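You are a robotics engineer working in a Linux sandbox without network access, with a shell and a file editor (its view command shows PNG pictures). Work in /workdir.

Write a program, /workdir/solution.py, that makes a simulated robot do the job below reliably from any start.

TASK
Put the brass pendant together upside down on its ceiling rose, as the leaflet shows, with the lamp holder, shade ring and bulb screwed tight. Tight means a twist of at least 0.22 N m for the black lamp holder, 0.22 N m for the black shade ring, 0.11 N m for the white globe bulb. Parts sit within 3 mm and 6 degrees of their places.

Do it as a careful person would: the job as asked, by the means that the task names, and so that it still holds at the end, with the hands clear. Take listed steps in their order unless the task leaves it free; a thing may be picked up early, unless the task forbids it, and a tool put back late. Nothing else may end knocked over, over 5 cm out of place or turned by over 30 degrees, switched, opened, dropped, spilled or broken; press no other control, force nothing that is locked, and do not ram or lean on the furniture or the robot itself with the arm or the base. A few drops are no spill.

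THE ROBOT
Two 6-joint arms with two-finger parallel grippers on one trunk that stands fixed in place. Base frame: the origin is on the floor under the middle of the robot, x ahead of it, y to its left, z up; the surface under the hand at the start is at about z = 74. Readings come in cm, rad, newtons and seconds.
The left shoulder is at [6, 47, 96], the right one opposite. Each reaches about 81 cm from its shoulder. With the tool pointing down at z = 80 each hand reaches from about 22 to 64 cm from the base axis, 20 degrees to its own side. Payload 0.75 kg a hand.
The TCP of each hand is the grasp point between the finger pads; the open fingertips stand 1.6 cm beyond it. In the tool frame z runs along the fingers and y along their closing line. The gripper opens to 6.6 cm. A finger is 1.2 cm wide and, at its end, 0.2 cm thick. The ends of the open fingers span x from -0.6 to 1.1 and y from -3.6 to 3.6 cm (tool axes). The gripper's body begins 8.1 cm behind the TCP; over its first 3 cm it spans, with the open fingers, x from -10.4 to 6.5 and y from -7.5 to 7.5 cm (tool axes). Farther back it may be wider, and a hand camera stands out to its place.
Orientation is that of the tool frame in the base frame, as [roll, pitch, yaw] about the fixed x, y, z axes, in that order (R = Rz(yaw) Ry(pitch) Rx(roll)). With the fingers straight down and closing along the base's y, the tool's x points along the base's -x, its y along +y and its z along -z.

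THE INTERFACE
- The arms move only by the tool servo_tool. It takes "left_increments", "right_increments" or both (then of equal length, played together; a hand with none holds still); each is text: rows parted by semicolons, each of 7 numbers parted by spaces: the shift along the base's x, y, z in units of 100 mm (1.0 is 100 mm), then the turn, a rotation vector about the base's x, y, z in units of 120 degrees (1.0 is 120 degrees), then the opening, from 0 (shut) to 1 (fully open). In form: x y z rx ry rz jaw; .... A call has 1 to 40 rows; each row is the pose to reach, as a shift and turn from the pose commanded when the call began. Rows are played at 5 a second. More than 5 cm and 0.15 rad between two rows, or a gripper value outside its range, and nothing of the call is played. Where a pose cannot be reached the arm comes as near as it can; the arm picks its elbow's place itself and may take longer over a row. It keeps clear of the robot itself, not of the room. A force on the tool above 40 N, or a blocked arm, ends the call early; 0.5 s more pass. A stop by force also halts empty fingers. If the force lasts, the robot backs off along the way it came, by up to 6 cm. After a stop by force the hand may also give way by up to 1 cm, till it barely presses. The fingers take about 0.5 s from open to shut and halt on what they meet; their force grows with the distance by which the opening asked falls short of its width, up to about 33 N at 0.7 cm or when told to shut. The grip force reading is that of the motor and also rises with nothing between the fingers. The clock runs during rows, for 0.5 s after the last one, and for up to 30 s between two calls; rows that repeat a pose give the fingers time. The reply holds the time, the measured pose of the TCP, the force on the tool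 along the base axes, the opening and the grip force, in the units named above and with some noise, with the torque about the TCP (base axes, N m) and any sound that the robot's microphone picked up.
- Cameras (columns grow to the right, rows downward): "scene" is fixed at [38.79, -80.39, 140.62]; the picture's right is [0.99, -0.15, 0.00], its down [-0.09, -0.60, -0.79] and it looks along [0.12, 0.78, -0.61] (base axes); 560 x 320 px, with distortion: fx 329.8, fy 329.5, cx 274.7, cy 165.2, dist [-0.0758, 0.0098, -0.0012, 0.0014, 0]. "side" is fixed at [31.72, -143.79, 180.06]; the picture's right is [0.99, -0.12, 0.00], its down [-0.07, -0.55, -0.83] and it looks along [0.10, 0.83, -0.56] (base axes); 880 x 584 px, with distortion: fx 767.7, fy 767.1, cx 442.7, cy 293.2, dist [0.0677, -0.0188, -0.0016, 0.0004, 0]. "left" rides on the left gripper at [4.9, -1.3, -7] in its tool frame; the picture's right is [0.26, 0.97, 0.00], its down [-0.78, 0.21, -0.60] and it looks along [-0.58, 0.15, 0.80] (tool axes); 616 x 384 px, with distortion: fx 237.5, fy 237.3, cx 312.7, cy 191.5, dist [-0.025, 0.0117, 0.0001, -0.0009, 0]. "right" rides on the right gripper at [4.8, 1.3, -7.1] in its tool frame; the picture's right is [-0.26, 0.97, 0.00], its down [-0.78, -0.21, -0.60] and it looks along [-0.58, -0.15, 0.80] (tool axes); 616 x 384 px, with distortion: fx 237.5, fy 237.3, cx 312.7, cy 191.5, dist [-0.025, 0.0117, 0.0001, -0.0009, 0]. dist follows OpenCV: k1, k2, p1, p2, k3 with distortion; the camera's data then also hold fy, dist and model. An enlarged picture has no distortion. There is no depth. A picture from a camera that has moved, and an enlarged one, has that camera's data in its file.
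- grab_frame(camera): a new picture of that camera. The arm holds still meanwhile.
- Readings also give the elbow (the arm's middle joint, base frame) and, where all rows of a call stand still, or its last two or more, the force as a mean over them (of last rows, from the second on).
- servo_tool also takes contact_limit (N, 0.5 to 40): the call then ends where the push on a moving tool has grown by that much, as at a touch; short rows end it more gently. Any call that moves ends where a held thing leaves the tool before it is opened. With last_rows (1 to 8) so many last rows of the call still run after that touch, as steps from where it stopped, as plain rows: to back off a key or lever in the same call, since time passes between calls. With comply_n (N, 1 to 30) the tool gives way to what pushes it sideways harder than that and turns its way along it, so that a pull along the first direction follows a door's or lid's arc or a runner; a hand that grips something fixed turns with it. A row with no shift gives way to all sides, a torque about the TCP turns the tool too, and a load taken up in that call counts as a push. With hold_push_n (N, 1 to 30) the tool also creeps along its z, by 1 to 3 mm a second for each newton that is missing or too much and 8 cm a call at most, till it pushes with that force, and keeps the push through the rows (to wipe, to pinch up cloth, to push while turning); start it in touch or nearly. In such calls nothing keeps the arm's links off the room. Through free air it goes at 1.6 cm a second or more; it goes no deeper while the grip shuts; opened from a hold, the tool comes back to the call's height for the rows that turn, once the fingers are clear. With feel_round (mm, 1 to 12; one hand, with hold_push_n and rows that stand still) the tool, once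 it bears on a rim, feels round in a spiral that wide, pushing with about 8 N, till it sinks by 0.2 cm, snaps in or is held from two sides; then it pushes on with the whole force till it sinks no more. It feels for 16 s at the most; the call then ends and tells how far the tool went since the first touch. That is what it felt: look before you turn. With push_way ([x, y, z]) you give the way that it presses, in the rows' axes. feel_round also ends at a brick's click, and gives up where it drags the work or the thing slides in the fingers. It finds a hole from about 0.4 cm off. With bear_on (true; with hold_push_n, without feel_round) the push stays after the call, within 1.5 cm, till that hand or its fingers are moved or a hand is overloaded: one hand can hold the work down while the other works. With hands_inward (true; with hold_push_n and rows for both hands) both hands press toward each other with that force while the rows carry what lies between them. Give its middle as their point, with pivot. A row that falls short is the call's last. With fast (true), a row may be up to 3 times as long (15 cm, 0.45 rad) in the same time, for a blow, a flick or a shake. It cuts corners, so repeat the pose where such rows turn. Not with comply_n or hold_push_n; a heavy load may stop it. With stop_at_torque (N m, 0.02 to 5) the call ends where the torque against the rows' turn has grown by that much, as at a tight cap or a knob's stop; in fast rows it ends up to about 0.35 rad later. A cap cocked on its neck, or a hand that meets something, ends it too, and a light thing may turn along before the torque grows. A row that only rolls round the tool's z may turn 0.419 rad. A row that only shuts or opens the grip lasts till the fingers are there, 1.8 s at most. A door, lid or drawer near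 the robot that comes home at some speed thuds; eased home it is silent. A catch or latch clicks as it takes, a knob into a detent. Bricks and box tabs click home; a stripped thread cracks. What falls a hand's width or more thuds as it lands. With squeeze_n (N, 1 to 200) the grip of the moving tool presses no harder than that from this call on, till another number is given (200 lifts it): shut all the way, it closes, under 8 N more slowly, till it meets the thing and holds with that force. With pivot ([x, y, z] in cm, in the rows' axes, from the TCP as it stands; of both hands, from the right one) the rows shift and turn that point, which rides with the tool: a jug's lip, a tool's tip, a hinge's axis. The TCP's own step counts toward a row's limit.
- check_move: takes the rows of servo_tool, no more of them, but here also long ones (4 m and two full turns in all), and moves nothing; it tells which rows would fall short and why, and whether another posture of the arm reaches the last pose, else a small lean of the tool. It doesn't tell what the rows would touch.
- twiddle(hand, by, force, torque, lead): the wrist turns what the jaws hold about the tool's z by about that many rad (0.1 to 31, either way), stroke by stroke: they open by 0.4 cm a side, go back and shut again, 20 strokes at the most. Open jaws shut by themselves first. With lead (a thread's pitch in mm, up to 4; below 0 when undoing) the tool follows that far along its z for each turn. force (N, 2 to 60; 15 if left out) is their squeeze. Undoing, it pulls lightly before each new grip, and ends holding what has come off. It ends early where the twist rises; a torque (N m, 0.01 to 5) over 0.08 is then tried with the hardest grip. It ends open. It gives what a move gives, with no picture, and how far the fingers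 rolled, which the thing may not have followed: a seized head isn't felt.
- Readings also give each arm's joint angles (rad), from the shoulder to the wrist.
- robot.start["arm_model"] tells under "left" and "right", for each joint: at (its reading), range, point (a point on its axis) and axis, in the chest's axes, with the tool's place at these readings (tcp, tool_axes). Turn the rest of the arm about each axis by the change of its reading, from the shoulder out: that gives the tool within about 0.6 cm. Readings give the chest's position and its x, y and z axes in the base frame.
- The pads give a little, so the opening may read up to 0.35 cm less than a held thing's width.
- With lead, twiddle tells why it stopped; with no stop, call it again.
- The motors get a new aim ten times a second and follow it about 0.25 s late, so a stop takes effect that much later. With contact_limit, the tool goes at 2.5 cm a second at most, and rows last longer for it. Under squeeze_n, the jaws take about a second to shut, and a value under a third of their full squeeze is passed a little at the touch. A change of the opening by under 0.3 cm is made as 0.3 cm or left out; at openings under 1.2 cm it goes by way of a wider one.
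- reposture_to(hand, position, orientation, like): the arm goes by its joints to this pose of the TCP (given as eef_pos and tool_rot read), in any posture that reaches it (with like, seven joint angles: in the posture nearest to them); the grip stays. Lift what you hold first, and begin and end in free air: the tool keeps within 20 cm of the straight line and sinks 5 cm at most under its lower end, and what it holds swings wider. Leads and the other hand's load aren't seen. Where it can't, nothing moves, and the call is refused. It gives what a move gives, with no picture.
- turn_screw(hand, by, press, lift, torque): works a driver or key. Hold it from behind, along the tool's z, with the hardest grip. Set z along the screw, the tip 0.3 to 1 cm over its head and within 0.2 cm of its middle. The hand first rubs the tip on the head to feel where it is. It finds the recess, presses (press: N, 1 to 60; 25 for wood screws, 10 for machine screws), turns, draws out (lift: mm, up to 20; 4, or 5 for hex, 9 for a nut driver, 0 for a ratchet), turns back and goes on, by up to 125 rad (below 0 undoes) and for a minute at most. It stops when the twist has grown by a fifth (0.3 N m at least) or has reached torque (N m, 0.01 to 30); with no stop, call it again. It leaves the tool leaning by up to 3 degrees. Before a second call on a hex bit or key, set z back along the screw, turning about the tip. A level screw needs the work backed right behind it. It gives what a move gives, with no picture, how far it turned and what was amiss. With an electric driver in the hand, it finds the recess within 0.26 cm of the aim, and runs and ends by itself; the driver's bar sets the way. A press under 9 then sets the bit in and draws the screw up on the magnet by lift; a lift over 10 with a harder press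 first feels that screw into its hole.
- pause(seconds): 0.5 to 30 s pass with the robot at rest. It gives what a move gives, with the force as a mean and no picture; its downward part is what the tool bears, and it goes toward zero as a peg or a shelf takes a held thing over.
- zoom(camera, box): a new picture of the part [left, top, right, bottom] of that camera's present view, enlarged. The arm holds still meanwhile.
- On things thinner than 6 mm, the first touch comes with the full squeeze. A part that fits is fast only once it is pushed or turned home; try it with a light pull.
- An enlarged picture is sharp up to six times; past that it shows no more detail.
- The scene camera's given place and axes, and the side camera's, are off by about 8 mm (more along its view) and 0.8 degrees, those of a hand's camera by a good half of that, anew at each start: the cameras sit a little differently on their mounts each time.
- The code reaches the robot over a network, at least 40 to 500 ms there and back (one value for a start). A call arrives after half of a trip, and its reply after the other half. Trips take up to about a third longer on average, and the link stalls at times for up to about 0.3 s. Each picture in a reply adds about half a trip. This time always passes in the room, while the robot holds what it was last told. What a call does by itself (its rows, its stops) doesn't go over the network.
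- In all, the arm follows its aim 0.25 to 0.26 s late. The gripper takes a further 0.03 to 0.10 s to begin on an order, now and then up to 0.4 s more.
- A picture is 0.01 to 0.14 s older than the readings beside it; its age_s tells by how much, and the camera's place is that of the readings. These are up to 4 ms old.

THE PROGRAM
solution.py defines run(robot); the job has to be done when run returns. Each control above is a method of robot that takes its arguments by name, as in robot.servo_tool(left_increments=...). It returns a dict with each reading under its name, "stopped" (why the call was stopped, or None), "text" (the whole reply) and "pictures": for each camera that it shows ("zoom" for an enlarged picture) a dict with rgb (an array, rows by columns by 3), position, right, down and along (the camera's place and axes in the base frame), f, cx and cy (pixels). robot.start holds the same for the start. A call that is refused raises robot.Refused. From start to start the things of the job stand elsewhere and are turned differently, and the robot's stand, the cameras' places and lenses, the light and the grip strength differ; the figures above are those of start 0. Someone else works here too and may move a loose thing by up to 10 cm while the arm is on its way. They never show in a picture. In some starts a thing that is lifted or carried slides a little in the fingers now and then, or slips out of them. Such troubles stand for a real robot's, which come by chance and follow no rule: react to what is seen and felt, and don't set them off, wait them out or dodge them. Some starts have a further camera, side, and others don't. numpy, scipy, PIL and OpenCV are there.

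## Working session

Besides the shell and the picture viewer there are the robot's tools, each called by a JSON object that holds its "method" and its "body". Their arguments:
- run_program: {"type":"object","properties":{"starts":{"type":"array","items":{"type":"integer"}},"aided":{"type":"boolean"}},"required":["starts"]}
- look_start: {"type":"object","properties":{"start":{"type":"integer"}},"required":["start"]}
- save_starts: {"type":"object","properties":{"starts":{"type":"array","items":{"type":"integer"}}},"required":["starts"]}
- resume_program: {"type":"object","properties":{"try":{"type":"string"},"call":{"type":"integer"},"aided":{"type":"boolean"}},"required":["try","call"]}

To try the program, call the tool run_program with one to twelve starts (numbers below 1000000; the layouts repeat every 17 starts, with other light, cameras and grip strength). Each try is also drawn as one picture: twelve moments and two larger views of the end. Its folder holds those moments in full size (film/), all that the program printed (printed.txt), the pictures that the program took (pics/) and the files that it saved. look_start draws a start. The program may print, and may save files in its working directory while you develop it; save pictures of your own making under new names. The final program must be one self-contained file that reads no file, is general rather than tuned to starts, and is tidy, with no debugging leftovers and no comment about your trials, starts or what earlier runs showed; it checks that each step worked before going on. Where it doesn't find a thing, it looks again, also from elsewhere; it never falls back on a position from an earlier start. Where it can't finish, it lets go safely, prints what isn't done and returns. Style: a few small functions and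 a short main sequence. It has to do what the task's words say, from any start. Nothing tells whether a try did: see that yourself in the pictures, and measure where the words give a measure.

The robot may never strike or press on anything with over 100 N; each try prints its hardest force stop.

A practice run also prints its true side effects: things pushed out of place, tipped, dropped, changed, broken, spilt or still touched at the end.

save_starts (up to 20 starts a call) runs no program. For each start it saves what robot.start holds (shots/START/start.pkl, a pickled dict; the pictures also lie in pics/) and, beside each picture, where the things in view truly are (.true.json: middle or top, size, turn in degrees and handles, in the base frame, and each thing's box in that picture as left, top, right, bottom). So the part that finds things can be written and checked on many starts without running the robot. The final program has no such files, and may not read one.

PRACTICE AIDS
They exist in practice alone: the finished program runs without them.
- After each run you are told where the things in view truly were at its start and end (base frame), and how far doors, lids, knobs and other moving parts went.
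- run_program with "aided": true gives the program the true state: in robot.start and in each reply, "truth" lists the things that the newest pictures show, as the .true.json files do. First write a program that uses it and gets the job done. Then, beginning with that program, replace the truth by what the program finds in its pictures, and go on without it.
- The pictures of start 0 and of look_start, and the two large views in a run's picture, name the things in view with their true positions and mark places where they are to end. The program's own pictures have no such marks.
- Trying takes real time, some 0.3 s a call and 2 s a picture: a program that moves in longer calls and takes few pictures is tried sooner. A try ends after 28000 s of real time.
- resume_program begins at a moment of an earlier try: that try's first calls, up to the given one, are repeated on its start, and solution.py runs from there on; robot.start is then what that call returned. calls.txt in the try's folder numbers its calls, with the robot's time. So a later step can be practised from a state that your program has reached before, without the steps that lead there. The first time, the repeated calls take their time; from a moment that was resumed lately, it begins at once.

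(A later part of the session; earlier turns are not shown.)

```bash
cd /workdir && cat src/e_edges.py src/f_hand.py
```

```text
# ---------------------------------------------------------------- shapes, and fitting their edges to pictures

class Shape:
    """Turned bodies on one axis, each a closed (radius, height) outline, and one convex body between flat faces.

    Circles and lines are the crisp edges by which pictures show it."""

    CELL, ROUGH = 0.02, 0.1

    def __init__(self, bodies=(), circles=(), lines=(), faces=((0, 0, 0, -99),)):
        self.bodies = [np.array(body, float) for body in bodies]
        self.circles = np.array(circles, float).reshape(-1, 2)
        self.lines = np.array(lines, float).reshape(-1, 2, 3)
        self.faces = np.array(faces, float)
        self.radius, self.height = np.vstack(self.bodies + [(0, 0)]).max(0)
        self.solid = cv2.erode(self.section(self.CELL, 3), np.ones((5, 5)))
        self.around = cv2.distanceTransform(1 - self.section(self.ROUGH, 120), cv2.DIST_L2, 5) * self.ROUGH

    def section(self, cell, border):
        image = np.zeros((int(self.height / cell) + border, int(self.radius / cell) + border), np.uint8)
        for body in self.bodies:
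            cv2.fillPoly(image, [(body / cell).round().astype(np.int32)], 1)
        return image

    def plus(self, other, height):
        return Shape(self.bodies + [body + (0, height) for body in other.bodies],
                     np.vstack([self.circles, other.circles + (0, height)]), self.lines, self.faces)

    def distance(self, points):
        cells = np.stack([points[..., 2], length(points[..., :2])], -1) / self.ROUGH
        cells = cells.round().astype(int).clip(0, np.array(self.around.shape) - 1)
        turned = np.hypot(self.around[cells[..., 0], cells[..., 1]], np.minimum(points[..., 2], 0))
        return np.minimum(turned, (points @ self.faces[:, :3].T - self.faces[:, 3]).max(-1))

    def hides(self, points, eye):
        along = points[:, None] + unit(eye - points)[:, None] * np.r_[0.05:3:0.06, 3:20:0.1][:, None]
        cells = np.dstack([length(along[..., :2]), along[..., 2]]) / self.CELL
        return sample(self.solid, cells, cv2.INTER_NEAREST).any(1)

    def edges(self, eye):
        """Points on the edges that show from eye, and the edges' directions there."""
        points, ways, lines = [], [], list(self.lines)
        for radius, height in self.circles:
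            angles = np.linspace(0, 2 * np.pi, int(16 + 16 * min(radius, 5)), endpoint=False)
            points.append(np.c_[radius * np.cos(angles), radius * np.sin(angles), 0 * angles + height])
            ways.append(np.c_[-np.sin(angles), np.cos(angles), 0 * angles])
        for body in self.bodies:
            for (r0, z0), (r1, z1) in zip(body, body[1:]):
                grazing = (r0 + (eye[2] - z0) * (r1 - r0) / (z1 - z0)) / length(eye[:2]) if z1 > z0 + 0.12 else 1
                for side in (-1, 1) if abs(grazing) < 1 else ():
                    angle = np.arctan2(eye[1], eye[0]) + side * np.arccos(grazing)
                    lines.append(np.array([(r0, 0, z0), (r1, 0, z1)]) @ turn(angle * Z).T)
        for start, end in lines:
            count = int(np.clip(6 * length(np.cross(end - start, unit(eye - start))), 1, 24))
            points.append(start + np.outer((np.arange(count) + 0.5) / count, end - start))
            ways.append(np.tile(unit(end - start), (count, 1)))
        points, ways = np.vstack(points), np.vstack(ways)
        seen = ~self.hides(points, eye)
        return points[seen], ways[seen]


def slab(half, height):
    corners = [(half, half, height), (-half, half, height), (-half, -half, height), (half, -half, height)]
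    return list(zip(corners, np.roll(corners, 1, 0))), [(*way, half) for way in (X, -X, Y, -Y)] + [(*Z, height)]


def hoop(inner, outer, height):
    return [(inner, 0), (outer, 0), (outer, height), (inner, height)]


GLOBE = 4.85  # height of the middle of the bulb's globe
SHAPES = {
    "rose": Shape([[(0, 0), (5.5, 0), (5.5, 1.8), (5.5, 3.1), (5.2, 3.55), (2, 3.8), (0.5, 3.8), (0.48, 12), (0.38, 12.1),
                    (0, 12.1)]], [(5.5, 1.8), (5.5, 3.1), (0.38, 12.1)], *slab(9.5, 1.8)),
    "collar": Shape([[(0.565, 0), (2, 0), (2, 0.9), (1.45, 1.6), (0.565, 1.6)]],
                    [(2, 0), (2, 0.9), (1.45, 1.6), (0.565, 1.6), (0.565, 0)]),
    "sleeve": Shape([hoop(0.58, 1.45, 4)], [(1.45, 0.05), (1.45, 3.95), (0.58, 3.9), (0.58, 0.1)]),
    "boss": Shape([[(0.565, 0), (1.45, 0), (2.7, 0.6), (2.7, 1.6), (0.565, 1.6)]],
                  [(2.7, 0.6), (2.7, 1.6), (0.565, 1.6), (1.45, 0), (0.565, 0)]),
    "holder": Shape([[(0, 0), (2.5, 0), (2.5, 1.2), (1.95, 1.2), (1.95, 4.6), (1.52, 4.6), (1.38, 4.45), (1.38, 2), (0, 2)]],
                    [(2.5, 0.05), (2.5, 1.15), (1.95, 4.55), (1.52, 4.6), (1.38, 4.45)]),
    "shade": Shape([[(2.08, 0), (4.5, 0), (6.5, 1), (7.9, 2.6), (8.5, 4.3), (8.32, 4.3), (7.7, 2.7), (6.35, 1.2), (4.45, 0.2),
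                     (2.08, 0.2)]], [(8.5, 4.3), (8.32, 4.3), (2.08, 0.2)]),
    "washer": Shape([hoop(2.08, 2.7, 0.8)], [(2.7, 0), (2.7, 0.8), (2.08, 0.72), (2.08, 0.08)]),
    "ring": Shape([hoop(1.99, 2.7, 1.2)], [(2.68, 0.04), (2.68, 1.16), (1.99, 1.12), (1.99, 0.08)]),
    "bulb": Shape([[(0, 0), (1.1, 0), (1.3, 0.4), (1.3, 1.7), (1.55, 1.7), (1.58, 2.5)]
                   + [(2.25 * np.cos(a), GLOBE + 2.25 * np.sin(a)) for a in np.linspace(-0.68, np.pi / 2, 20)]],
                  [(1.1, 0), (1.55, 1.7)]),
    "block": Shape([hoop(1.4, 3.5, 2)], [(1.4, 2)], *slab(3.5, 2)),
    "leaflet": Shape(faces=[(-0.89, 0, 0.45, 0), (*Y, 21), (*-Y, 21), (*Z, 26.5), (*X, 19.3)]),
}
STEM_END = Shape([[(0, 9), (0.5, 9), (0.5, 11), (0.47, 11), (0.47, 12), (0.38, 12.1), (0, 12.1)]], [(0.38, 12.1), (0.47, 12)])


def fingertips(opening):
    lines = np.array([[(0.82, 0, TIP), (-0.14, 0, TIP)], [(0.82, 0.21, TIP), (1.36, 1.15, -0.9)],
                      [(-0.14, 0, TIP), (-1.05, 0.26, -0.6)]])
    return Shape(lines=[(lines + opening / 2 * Y) * [1, side, 1] + 0.04 * Y for side in (-1, 1)])


class EdgeScan:
    """How sharply a picture changes across a shape's edges, to either side of where a pose puts them."""

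    def __init__(self, shot, shape, pose, reach, covers=()):
        eye = shot.pose[:3, 3]
        local, ways = shape.edges(carry(inverse(pose), eye))
        points, ways = carry(pose, local), ways @ pose[:3, :3].T
        seen = shot.shows(points)
        for cover, place in covers:
            seen &= ~cover.hides(carry(inverse(place), points), carry(inverse(place), eye))
        self.share, self.reach = seen.mean(), reach
        points, ways = points[seen], ways[seen]
        self.pixels = shot.project(points)
        along = unit(shot.project(points + 0.01 * ways) - self.pixels)
        self.across = along[:, ::-1] * (1, -1)
        pull = np.array([((shot.project(points + 0.01 * axis) - self.pixels) * self.across).sum(1) * 100
                         for axis in (X, Y, Z)]).T
        self.slopes = np.c_[pull, np.cross(points - pose[:3, 3], pull)]
        line = self.pixels[:, None] + self.across[:, None] * np.arange(-reach - 1, reach + 2)[:, None]
        colours = np.mean([sample(shot.soft, line + k * along[:, None]) for k in (-3, -1.5, 0, 1.5, 3)], 0)
        clear = sample(shot.clear, line, cv2.INTER_NEAREST)
        self.sharpness = length(colours[:, 2:] - colours[:, :-2]) * clear[:, 2:] * clear[:, :-2]

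    def nearest(self, window):
        """Per point, how many pixels off the likeliest edge lies, and how far to trust it (0 to 1)."""
        s = self.sharpness
        peaks = np.where((s[:, 1:-1] >= s[:, :-2]) & (s[:, 1:-1] > s[:, 2:]), s[:, 1:-1], 0)
        best = (peaks * np.exp(-0.5 * (np.arange(1 - self.reach, self.reach) / window) ** 2)).argmax(1)
        rows = np.arange(len(s))
        offset = best + 1 - self.reach + crest(s[rows, best], s[rows, best + 1], s[rows, best + 2]).clip(-1, 1)
        return offset, clarity(peaks[rows, best])


def clarity(sharpness):
    return sharpness ** 2 / (sharpness ** 2 + 0.6 ** 2)


def coarse_steps(scan, slack):
    """Yields the two distinct steps, within the slack, that lay the most edge points on edges."""
    moves, sizes, modes = np.linalg.svd(scan.slopes @ slack, full_matrices=False)
    sizes = sizes[:3] * abs(moves[:, :3]).max(0) + 1e-9
    ranges = [np.linspace(-1, 1, 2 * n + 1)[:, None] * span / size * mode * (n > 0)
              for size, mode, most in zip(sizes, modes, (20, 20, 4))
              for span in [min(2.5 * size, scan.reach)] for n in [min(int(span / 1.5), most)]]
    trials = (ranges[0][:, None, None] + ranges[1][:, None] + ranges[2]).reshape(-1, 6)
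    offsets = (trials @ (scan.slopes @ slack).T).round().astype(int) + scan.reach + 1
    worth = cv2.GaussianBlur(clarity(scan.sharpness / 2), (0, 1), max(1.0, scan.reach / 25))
    worth = np.pad(worth, ((0, 0), (1, 1)))[np.arange(len(worth)), offsets.clip(0, 2 * scan.reach + 2)]
    worth = worth.mean(1) * (1 - 0.01 * length(trials) ** 2)
    for _ in range(2):
        best = worth.argmax()
        yield slack @ trials[best]
        worth[abs(offsets - offsets[best]).max(1) < 6] = 0


def leeway(shift, angle, axes=np.eye(3)):
    """How far a pose may be off along and about some axes."""
    return np.kron(np.eye(2), axes) * np.r_[np.broadcast_to(shift, 3), np.broadcast_to(angle, 3)]


def refine(shots, shape, pose, guess, slack, covers):
    for window in (5, 3, 2, 1.5, 1.5):
        scans = [EdgeScan(shot, shape, pose, 12, covers) for shot in shots]
        offset, trust = np.hstack([scan.nearest(window) for scan in scans])
        slopes = np.vstack([scan.slopes for scan in scans]) @ slack
        spent, step = np.linalg.pinv(slack) @ gap(guess, pose), np.zeros(6)
        for _ in range(4):
            weighted = slopes.T * trust / (1 + ((offset - slopes @ step) / (0.4 * window)) ** 2) / 4
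            step = np.linalg.solve(weighted @ slopes + np.eye(6), weighted @ offset - spent)
        pose = nudged(pose, slack @ step)
    agree = trust / (1 + ((offset - slopes @ step) / 1.6) ** 4)
    return pose, agree.sum() / (len(agree) + 5) * min(1.0, 3 * max(scan.share for scan in scans))


def fit(shots, shape, guess, slack, covers=()):
    """The pose near the guess that best explains the pictures' edges, and the share of edges that bear it out."""
    distance = length(shots[0].pose[:3, 3] - carry(guess, shape.height / 2 * Z))
    reach = int(np.clip(2.5 * np.linalg.norm(slack[:3], 2) * shots[0].focal[0] / distance, 12, 80))
    scan = EdgeScan(shots[0], shape, guess, reach, covers)
    if scan.share < 0.12:
        return guess, 0.0
    starts = [guess] + [nudged(guess, step) for step in coarse_steps(scan, slack)]
    return max((refine(shots, shape, start, guess, slack, covers) for start in starts), key=lambda found: found[1])


# ---------------------------------------------------------------- moving a hand

# Balls (x, y, z, radius) that fill a finger, y counted outward from its pad, and the rest of the gripper.
FINGER_BALLS = np.array([(0, 0.1, 1.5, 0.15), (0.7, 0.1, 1.5, 0.15), (-0.4, 0.45, 0, 0.45), (0.8, 0.45, 0, 0.45),
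                         (-1.1, 0.9, -2, 0.8), (1, 0.9, -2, 0.8), (-2.5, 1.5, -4.5, 1.2), (-0.4, 1.5, -4.5, 1.2),
                         (1.7, 1.5, -4.5, 1.2), (-2, 2, -7, 1.7), (1.2, 2, -7, 1.7)])
BODY_BALLS = np.array([(x, y, -10.3, 1.8) for x in (-1.8, 1.8) for y in range(-6, 7, 2)]
                      + [(x, y, z, 1.7) for x in (-10, -7.5, -5) for y in (-1.2, 1.2) for z in (-9.7, -12.5)]
                      + [(5.3, y, z, 1.7) for y in (-1.3, 1.3) for z in (-8.5, -11)]
                      + [(0, 0, z, 3.6) for z in (-14, -17, -20)])
REACH = 59.3  # of the wrist, from the shoulder
HOVER = 4.0
STILL = np.zeros(6)


class Hand:
    def __init__(self, robot, side, readings):
        self.robot, self.side, self.readings = robot, side, readings
        self.sign = 1 if side == "left" else -1
        first = robot.start["pictures"][side]
        shoulder = np.add(robot.start["arm_model"][side]["point"][1], readings["chest position"])
        self.linkage = Linkage(shoulder, inverse(read_pose(readings, side)) @ camera_frame(first))
        self.first_shot = Shot(first, self.linkage)
        self.jaw, self.aim = FULL_OPEN, -Z  # the commanded opening, and direction of the tool
        self.load, self.hold = None, None  # what it holds, and that thing's pose in the tool frame

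    @property
    def read(self):
        return read_pose(self.readings, self.side)

    @property
    def pose(self):
        return self.linkage.true(self.read)

    @property
    def opening(self):
        return self.readings[self.side + "_opening"]

    def range(self, places):
        return length(level(places - self.linkage.shoulder))

    def balls(self, pose, opening):
        """Centres and radii of balls that fill the fingers, the gripper and the forearm."""
        fingers = [(FINGER_BALLS + [0, opening / 2, 0, 0]) * [1, side, 1, 1] for side in (-1, 1)]
        balls = np.vstack(fingers + [BODY_BALLS])
        swivel, upper = self.linkage.joints(pose)[:2]
        elbow = self.linkage.shoulder + UPPER_ARM * turn(swivel * Z) @ turn(upper * Y) @ Z
        forearm = np.linspace(carry(pose, -HAND * Z), elbow, 10)
        return np.vstack([carry(pose, balls[:, :3]), forearm]), np.r_[balls[:, 3], np.full(len(forearm), 4.0)]

    def strain(self, pose):
        """How hard it is for the arm to take a pose and to hover over it; infinite if it cannot."""
        pose = frame(-self.linkage.flaws[15:18]) @ pose
        stretch = length(self.linkage.wrist(pose) + [0 * Z, HOVER * Z]).max()
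        if not 18 < stretch < REACH:
            return np.inf
        _, upper, _, twist, pitch, roll = self.linkage.joints(pose) - self.linkage.flaws[:6]
        if upper > 1.38 or abs(twist) > 1.3 or not 0.25 < pitch < 2.1 or abs(roll) > 2.85:
            return np.inf
        return (max(0, stretch - 53, 28 - stretch) / 5) ** 2 + 0.3 * twist ** 2 + 0.05 * roll ** 2

    def play(self, steps, **options):
        rows = "; ".join(" ".join("%.5f" % value for value in (*step[:3] / 10, *step[3:] / np.radians(120),
                                                              self.jaw / FULL_OPEN)) for step in steps)
        reply = self.robot.servo_tool(**{self.side + "_increments": rows}, **options)
        self.readings.update(reply)
        self.aim = turn(steps[-1][3:]) @ self.aim
        return reply["stopped"]

    def anchor(self):
        """Commands the present pose anew, so that the commanded direction of the tool is known."""
        place, angles, joints = (self.readings[self.side + key] for key in ("_eef_pos", "_tool_rot", "_joint angles"))
        self.aim = self.read[:3, 2]
        self.readings.update(self.robot.reposture_to(hand=self.side, position=place, orientation=angles, like=joints))

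    def roll(self, angle, pace, **options):
        """Turns the wrist's last joint alone; a positive angle screws in."""
        rows = int(abs(angle) / pace) + 1
        return self.play([np.r_[0, 0, 0, self.aim * angle * (row + 1) / rows] for row in range(rows)], **options)

    def follow(self, path):
        """Plays poses as read, one a row."""
        for first in range(0, len(path), 20):
            start = path[first - 1] if first else self.read
            stopped = self.play([gap(start, pose) for pose in path[first:first + 20]])
            if stopped:
                raise Trouble("the %s hand was %s" % (self.side, stopped))

    def line(self, start, goal, pace=2.0):
        """The poses as read that lead straight from one pose to another."""
        start = self.linkage.read(start)
        step = gap(start, self.linkage.read(goal))
        rows = int(max(length(step[:3]) / pace, length(step[3:]) / 0.12) + 0.98)
        return [nudged(start, step * (row + 1) / rows) for row in range(rows)]

    def arc(self, start, goal):
        """The poses as read through which the joints turn evenly from one pose to another."""
        start, goal = (self.linkage.joints(self.linkage.read(pose)) for pose in (start, goal))
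        rows = 2
        while True:
            path = [frame(self.linkage.shoulder) @ self.linkage.chain(j) for j in np.linspace(start, goal, rows + 1)]
            steps = np.array([gap(*pair) for pair in zip(path, path[1:])])
            excess = max(length(steps[:, :3]).max() / 3.0, length(steps[:, 3:]).max() / 0.13)
            if excess <= 1:
                return path[1:]
            rows = int(rows * excess) + 1

    def go(self, goal, pace=2.0):
        self.follow(self.line(self.pose, goal, pace))

    def lower(self, goal):
        """Comes down to a pose in stages, so that the shoulder's friction always acts the same way."""
        for height in (2.0, 0.8, 0):
            if self.pose[2, 3] > goal[2, 3] + height:
                self.go(raised(goal, height), 0.6)
        for _ in range(3):
            short = gap(self.pose, goal)[2]
            if short < -0.12:
                self.play([np.r_[short * Z, 0, 0, 0]] * 2)
        note('   lower', gap(self.pose, goal)[:3], np.degrees(gap(self.pose, goal)[3:]), v=2)  #DEV

    def rise(self, height=HOVER):
        goal = raised(self.pose, height)
        for _ in range(2):
            if self.pose[2, 3] < goal[2, 3] - 1:
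                self.go(goal, 1.0)

    def wiggle(self, goal, rows=10, radius=0.4):
        """Goes to a near pose in narrowing circles, which keeps the joints from sticking."""
        step = gap(self.read, self.linkage.read(goal))
        shares = np.arange(1, rows + 1) / rows
        self.play([step * min(1, 1.6 * share) + radius * min(1, 1.4 * (1 - share)) * np.r_[turn(1.3 * row * Z)[0], 0, 0, 0]
                   for row, share in enumerate(shares)])

    def settle(self, goal, within):
        """Works off the sag and the friction that keep the hand from a near pose."""
        for _ in range(4):
            miss = gap(self.pose, goal)
            note('   settle', miss[:3], np.degrees(miss[3:]), v=2)  #DEV
            if length(miss * [1, 1, 0.4, 5, 5, 1]) < within:
                break
            self.wiggle(goal)

    def set_jaw(self, opening, **options):
        self.jaw = float(np.clip(opening, 0, FULL_OPEN))
        self.play([STILL] * 3, **options)

    def sees(self, points):
        """Which of some points in the tool frame the camera sees past the fingers and the load."""
        view = copy.copy(self.first_shot)
        view.opening, view.clear = self.opening, view.clear.copy()
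        view.update()
        hidden = SHAPES[self.load].hides(carry(inverse(self.hold), points), (inverse(self.hold) @ self.linkage.camera())[:3, 3])
        return view.shows(carry(view.tool, points)) & ~hidden

    def shoot(self):
        return Shot(self.robot.grab_frame(camera=self.side)["pictures"][self.side], self.linkage, self.opening)

    def close_up(self, points):
        pixels = self.first_shot.project(points, self.pose @ self.linkage.camera())
        size = self.first_shot.size
        low = np.clip(pixels.min(0), 0, size - 40)
        high = np.clip(pixels.max(0), low + 40, size)
        reply = self.robot.zoom(camera=self.side, box=[int(value) for value in (*low, *high)])
        return Shot(reply["pictures"]["zoom"], self.linkage, self.opening)

    def sight_fingers(self):
        """Ties the camera's place on the gripper to the fingertips in its picture."""
        shot = self.close_up(carry(self.pose, drum(4.6, 0, TIP) * [0.5, 1, 1]))
        shot.clear[1:-1, 1:-1] = 1
        pose, agreement = fit([shot], fingertips(self.opening), shot.tool, leeway(0.3, 1e-5))
        note('fingers', self.side, agreement, carry(inverse(pose), shot.tool[:3, 3]))  #DEV
        if agreement > 0.55:
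            self.linkage.tips = carry(inverse(shot.pose) @ pose, TIP * Z)
```

```bash
cd /workdir && cat src/g_plan.py src/h_find.py src/i_handle.py
```

```text
# ---------------------------------------------------------------- what stands where, and planning round it

# Width and height of the grip, how far up the pads it lies, then over the table: top of what takes the part, its seat.
Part = namedtuple("Part", "width grip depth mouth seat")
PARTS = {
    "collar": Part(4.0, 0.6, 0.45, 12.1, 3.8),
    "sleeve": Part(2.9, 2.4, 0.7, 12.1, 5.4),
    "boss": Part(5.4, 1.05, 0.6, 12.1, 9.4),
    "holder": Part(3.9, 3.0, 0.8, 12.1, 11.0),
    "shade": Part(0.2, 3.3, 0.8, 15.6, 12.2),
    "washer": Part(5.4, 0.5, 0.4, 15.6, 12.4),
    "ring": Part(5.4, 0.65, 0.45, 15.6, 13.2),
    "bulb": Part(4.5, GLOBE, 1.1, 15.6, 13.9),
    "rose": Part(1.0, 5.4, 0.8, None, None),
}
ORDER = list(PARTS)[:-1]
TWISTS = {"holder": 0.22, "ring": 0.22, "bulb": 0.11}
RIM, RIM_SLOPE = 8.1, np.radians(19)  # radius of the shade's wall where it is gripped, and its angle from upright
LEANS = np.radians([0, 12, -12, 22, -22, 31, -31, 40, 50, 60])
PLATFORM = Shape(faces=[(*X, 16.0), (*Z, 88.0)])
ARM_FOOT = Shape([hoop(0, 7.5, 15)])


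class Bench:
    def __init__(self, hands):
        self.hands = hands
        self.things, self.built = {}, []
        self.room = None  # per cell of the table's map, how far its edge or the nearest strange thing is

    def on_stem(self, height):
        return raised(self.things["rose"], height)

    def move_rose(self, pose):
        step = pose @ inverse(self.things["rose"])
        for name in ["rose"] + self.built:
            self.things[name] = step @ self.things[name]

    def solids(self, ignoring=()):
        return [(SHAPES[name], pose) for name, pose in self.things.items() if name not in ignoring]

    def clearance(self, points, ignoring=()):
        robot = [(PLATFORM, frame())] + [(ARM_FOOT, frame(hand.linkage.shoulder - 10 * Z)) for hand in self.hands]
        return np.min([shape.distance(carry(inverse(pose), points)) for shape, pose in self.solids(ignoring) + robot], 0)

    def effort(self, hand, pose, opening, ignoring):
        """How awkward it is to come down to a pose; infinite if the arm cannot, or would touch something."""
        strain = hand.strain(pose)
        if strain == np.inf:
            return strain
        centres, radii = hand.balls(pose, opening)
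        bulk = radii > 1
        spare = self.clearance(centres + np.arange(0, 15, 2.5)[:, None, None] * Z, ignoring) - radii - 0.5 * bulk
        spare = min(spare.min(), (centres[:, 2] - TABLE - radii)[bulk].min())
        return strain + 3 * max(0, 1.5 - spare) ** 2 if spare > 0.2 else np.inf

    def easiest(self, hand, options, opening, ignoring):
        """Yields the feasible ones of some (cost, tool pose), cheapest first, with their efforts added to the costs."""
        queue = sorted((cost + hand.strain(tool), index, cost, tool) for index, (cost, tool) in enumerate(options))
        while queue and queue[0][0] < np.inf:
            total, index, cost, tool = heapq.heappop(queue)
            if cost is None:
                yield total, tool
            else:
                heapq.heappush(queue, (cost + self.effort(hand, tool, opening, ignoring), index, None, tool))

    def grasps(self, hand, name, price=lambda hold: 0):
        """Yields the ways for a hand to take a thing, easiest first, one for each slant of the thing in the fingers."""
        pose, slants = self.things[name], set()
        options = [(4 * (np.pi - tilt(tool)) ** 2 + price(inverse(tool) @ pose), tool) for tool in grasp_poses(name, pose)]
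        for effort, tool in self.easiest(hand, options, ready_opening(name), [name] + self.built * (name == "rose")):
            slant = tuple((pose[:3, 2] @ tool[:3, :3]).round(1))
            if slant not in slants:
                slants.add(slant)
                yield effort, tool

    def mounting(self, hand, name, hold):
        """The easiest way to bring a held part onto the stem: its effort, and the tool's pose at the mouth."""
        part = PARTS[name]
        tools = [self.on_stem(part.seat + 1.1) @ frame(axes=turn(yaw * Z)) @ inverse(hold) for yaw in YAWS]
        options = [(hand.strain(raised(tool, part.mouth - part.seat - 1.1)), tool) for tool in tools]
        for effort, tool in self.easiest(hand, options, loose_opening(name), set(ORDER) - {"shade"} | {name}):
            return effort, raised(tool, part.mouth - part.seat - 1.1)
        return np.inf, None

    def mounting_grasp(self, hand, name):
        """The best grasp from which a part can go straight onto the stem, and the effort of both."""
        best = (np.inf, None)
        for effort, tool in self.grasps(hand, name, lambda hold: 6 * (np.pi - tilt(hold)) ** 2 if hold[2, 2] < -0.5 else np.inf):
            if effort < best[0]:
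                best = cheapest([best, (effort + self.mounting(hand, name, inverse(tool) @ self.things[name])[0], tool)])
            if best[0] < effort + 1.5:
                break
        return best

    def spots(self, name, margin):
        """Places on the table's top with that much room for a thing, and how far the other things are from each."""
        places = plane(MAP_CELL)[::3, ::3][self.room[::3, ::3] > margin]
        return places, np.minimum(self.clearance(places + Z, [name]), self.clearance(places + 4 * Z, [name]))

    def route(self, hand, goal):
        """Poses as read that lead up and across, and those that lead down to a goal, by the way that leaves the most room."""
        cargo = np.zeros((0, 3))
        if hand.load:
            cargo = carry(hand.hold, drum(SHAPES[hand.load].radius, 0, SHAPES[hand.load].height))
        ceiling = max(pose[2, 3] + shape.height for shape, pose in self.solids([hand.load])) + 2.5

        def aloft(pose, reach=REACH - 0.3, extra=0):
            centres, radii = hand.balls(pose, hand.opening)
            lowest = np.r_[(centres[:, 2] - radii)[:-9], carry(pose, cargo)[:, 2]].min()
            pose = raised(pose, max(0, ceiling + extra - lowest))
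            wrist = hand.linkage.wrist(hand.linkage.read(pose))
            excess = length(wrist[:2]) - np.sqrt(max(reach ** 2 - wrist[2] ** 2, 400))
            return frame(-max(excess, 0) * unit(level(wrist))) @ pose

        def spare(read):
            pose = hand.linkage.true(read)
            centres, radii = hand.balls(pose, hand.opening)
            points = np.vstack([centres, carry(pose, cargo)])
            return (self.clearance(points, [hand.load]) - np.r_[radii, np.zeros(len(cargo))]).min()

        ways = []
        for detour in ((), (48, 0), (38, 0), (45, 7), (38, 12)):
            stops = [aloft(hand.pose), aloft(hand.pose, *detour), aloft(goal, *detour), aloft(goal)]
            across = hand.line(*stops[:2]) + hand.arc(*stops[1:3]) + hand.line(*stops[2:])
            ways.append((min(map(spare, across)), across))
            if ways[-1][0] > 2:
                break
        across = max(ways, key=lambda way: way[0])[1]
        note('   route', [round(way[0], 1) for way in ways], v=2)  #DEV
        return hand.line(hand.pose, stops[0]) + across, hand.line(stops[-1], goal)


def cheapest(options, otherwise=(np.inf, None)):
    return min(options, key=lambda option: option[0], default=otherwise)


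def ready_opening(name):
    return min(FULL_OPEN, PARTS[name].width + 3.0)


def loose_opening(name):
    return min(FULL_OPEN, PARTS[name].width + 1.8)


def pinch(name, spot, axes, floor):
    """The tool's pose with the pads round a spot and the fingertips above a floor."""
    pose = frame(spot - axes @ (0.25, 0, TIP - PARTS[name].depth), axes)
    lowest = carry(pose, [(-0.2, 0, TIP), (0.85, 0, TIP)])[:, 2].min()
    return raised(pose, max(0, floor + 0.12 - lowest))


def grasp_poses(name, pose):
    spot = carry(pose, PARTS[name].grip * Z)
    for yaw, lean in itertools.product(YAWS + heading(pose[:3, 2]), LEANS):
        axes = tool_axes(yaw, lean)
        if name == "shade":
            for outward in (axes[:, 1], -axes[:, 1]):
                yield pinch(name, spot + RIM * outward, turn(RIM_SLOPE * np.cross(Z, outward)) @ axes, TABLE)
        elif abs(axes[:, 1] @ pose[:3, 2]) < 0.3:
            yield pinch(name, spot, axes, TABLE)


# ---------------------------------------------------------------- finding the things on the table

MAP_CELL = 0.4


def top_view(shots, height):
    """The tones against the wood, as seen from above on a plane that high over the table."""
    grid = plane(MAP_CELL, TABLE + height)
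    total, weights = 0, 1e-12
    for shot in shots:
        rays = grid - shot.pose[:3, 3]
        weight = ((rays[..., 2] / length(rays) ** 2) ** 2 * shot.shows(grid))[..., None]
        total, weights = total + weight * sample(against_wood(shot), shot.project(grid)), weights + weight
    return (total / weights).astype(np.float32)


def table_room(shots, bench):
    """Per cell, how far it is to the table's edge or to anything on it that is not a known thing."""
    known = bench.clearance(plane(MAP_CELL, TABLE + 2), ["leaflet"]) < 4
    wood = cv2.medianBlur(is_wood(top_view(shots, 0)).astype(np.uint8), 7)
    outline = max(cv2.findContours(wood, cv2.RETR_EXTERNAL, cv2.CHAIN_APPROX_SIMPLE)[0], key=cv2.contourArea)
    top = cv2.fillConvexPoly(np.zeros_like(wood), cv2.convexHull(outline), 1)
    return cv2.distanceTransform(top & (wood | known), cv2.DIST_L2, 5) * MAP_CELL


# ---------------------------------------------------------------- taking things and putting them down

ON_TABLE = leeway([0.4, 0.4, 0.1], [1e-4, 1e-4, 0.06])
SURE = 0.45  # share of a shape's edges that a picture has to bear out


def pose_for(hand, x, y, z, yaw, lean):
    """A pose given for the left hand, mirrored for the right."""
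    return frame((x, y * hand.sign, z), tool_axes(np.radians(yaw) * hand.sign, np.radians(lean)))


def park(bench, hand):
    home = pose_for(hand, 29, 42, 104, 0, 0)
    if length(gap(hand.pose, home)[:3]) > 5:
        across, down = bench.route(hand, home)
        hand.follow(across + down)


def travel(bench, hand, goal, opening=None):
    """Takes a hand to a pose, with the other out of the way; it sets its opening once it is over the goal."""
    for other in bench.hands:
        if other is not hand:
            park(bench, other)
    across, _ = bench.route(hand, goal)
    hand.follow(across)
    hand.jaw = opening or hand.jaw
    hand.follow(hand.line(hand.pose, goal) + [hand.linkage.read(goal)])


def sight(hand, shape, guess, slack, covers=(), margin=1.2, low=0):
    """Looks closely for a shape; gives its pose, and how sure that is."""
    shot = hand.close_up(carry(guess, drum(shape.radius + margin, low - margin / 2, shape.height + margin / 2)))
    pose, sure = fit([shot], shape, guess, slack, covers)
    note('  sight', sure, gap(guess, pose)[:3], np.degrees(gap(guess, pose)[3:]))  #DEV
    return pose, sure


def in_sight(bench, hand, ignoring):
    """The solids that may hide something from a hand's camera."""
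    return bench.solids(ignoring + [hand.load]) + ([(SHAPES[hand.load], hand.pose @ hand.hold)] if hand.load else [])


def sight_thing(bench, hand, name, slack=ON_TABLE):
    if name == "rose":
        return sight_stack(bench, hand)
    pose, sure = sight(hand, SHAPES[name], bench.things[name], slack, in_sight(bench, hand, [name]))
    if sure < SURE:
        raise Trouble("the %s is not where it should be" % name)
    bench.things[name] = pose
    check(name, pose)  #DEV


def sight_load(hand):
    """Measures how the held part sits in the fingers."""
    name, tool = hand.load, hand.pose
    if abs(hand.opening + 0.15 - PARTS[name].width) > 0.6:
        raise Trouble("the fingers do not hold the %s" % name)
    slack = leeway([0.2, 0.1, 0.2], [0.06 if name == "shade" else 0.03, 0.08, 0.03], tool[:3, :3])
    slack[:3, 3:] = np.cross(slack[3:, 3:].T, carry(tool, hand.hold[:3, 3]) - carry(tool, Z)).T
    pose, sure = sight(hand, SHAPES[name], tool @ hand.hold, slack, margin=0.7)
    if sure < SURE:
        raise Trouble("the %s does not sit in the fingers as it should" % name)
    hand.hold = inverse(tool) @ pose
    note('  hold', hand.hold[:3, 3], np.degrees(np.arcsin(hand.hold[:2, 2])), hand.opening); check(name, pose)  #DEV


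def close_on(bench, hand, name, tool):
    """Goes over a thing, looks where it is now, and shuts the fingers on it."""
    note('TAKE', name, hand.side, tool[:3, 3], 'z', tool[:3, 2], 'x', tool[:3, 0])  #DEV
    travel(bench, hand, raised(tool, HOVER), ready_opening(name))
    before = bench.things[name]
    sight_thing(bench, hand, name)
    grip = PARTS[name].grip * Z
    tool = frame(carry(bench.things[name], grip) - carry(before, grip)) @ tool
    hand.lower(tool)
    hand.set_jaw(0, squeeze_n=200)
    hand.load, hand.hold = name, inverse(hand.pose) @ bench.things[name]


def take(bench, hand, name, tool):
    close_on(bench, hand, name, tool)
    hand.rise(3)
    sight_load(hand)


def let_go(bench, hand):
    name = hand.load
    bench.things[name] = hand.pose @ hand.hold
    hand.set_jaw(loose_opening(name))
    hand.load = None
    hand.rise()


def holding(hand, pose, like):
    """The tool's pose, turned as little as may be from another, that puts its load on the axis of a pose."""
    axes = swing(like[:3, :3] @ hand.hold[:3, 2], pose[:3, 2]) @ like[:3, :3]
    return frame(pose[:3, 3] - axes @ hand.hold[:3, 3], axes)


def set_down(bench, hand, pose):
    name = hand.load
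    travel(bench, hand, raised(pose @ inverse(hand.hold), HOVER))
    sight_load(hand)
    hand.lower(raised(holding(hand, pose, hand.pose), -0.08))
    let_go(bench, hand)
    bench.things[name] = frame(level(bench.things[name][:3, 3] - pose[:3, 3])) @ pose
    sight_thing(bench, hand, name)


def handy_place(bench, hand, builder, name, hold, taken):
    """Where a hand can set a part down so that the builder has it easy, away from some places that are taken."""
    was, shape = bench.things[name], SHAPES[name]
    middle = level(carry(was, shape.height / 2 * Z))
    size = length(level(carry(was, drum(shape.radius, 0, shape.height))) - middle).max()
    places, spare = bench.spots(name, size + 1)
    for pose in taken:
        spare = np.minimum(spare, SHAPES["rose"].distance(carry(inverse(pose), places)))
    stack = length(places - [bench.things["rose"], *taken][-1][:3, 3])
    costs = (np.maximum(builder.range(places) - 50, 0) ** 2 + 0.5 * np.maximum(hand.range(places) - 52, 0) ** 2
             + 20 * np.maximum(size + 4 - spare, 0) ** 2 + 3 * np.maximum(size + 17 - stack, 0) ** 2
             + 3 * np.maximum(28 - places[:, 0], 0) ** 2 + 0.2 * length(level(places) - middle))
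    costs[spare < size + 1.5] = np.inf
    best = (np.inf, None)
    for rank in range(10):
        if costs.min(initial=np.inf) == np.inf or best[0] < 4 + 2 * rank:
            break
        place = places[costs.argmin()]
        costs[length(places - place) < 4] = np.inf
        options = [(0, frame(level(place), turn(yaw * Z)) @ frame(-middle) @ was @ inverse(hold)) for yaw in YAWS[::2]]
        for effort, tool in itertools.islice(bench.easiest(hand, options, loose_opening(name), [name]), 1 + 11 * (tilt(was) > 0.3)):
            if effort < best[0]:
                bench.things[name] = tool @ hold
                best = cheapest([best, (effort + bench.mounting_grasp(builder, name)[0], tool @ hold)])
        bench.things[name] = was
    note('  handy', hand.side, best[0], None if best[1] is None else best[1][:3, 3])  #DEV
    return best


def pass_on(bench, builder, name, taken=(), limit=np.inf):
    """Moves a part, with whichever hand gets at it best, to where the builder's effort is under a limit."""
    options = [(*option, hand) for hand in bench.hands for option in itertools.islice(bench.grasps(hand, name), 5)]
    for _, tool, hand in sorted(options, key=lambda option: option[0]):
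        effort, place = handy_place(bench, hand, builder, name, inverse(tool) @ bench.things[name], taken)
        if effort < limit:
            take(bench, hand, name, tool)
            set_down(bench, hand, place)
            return True
    return False
```

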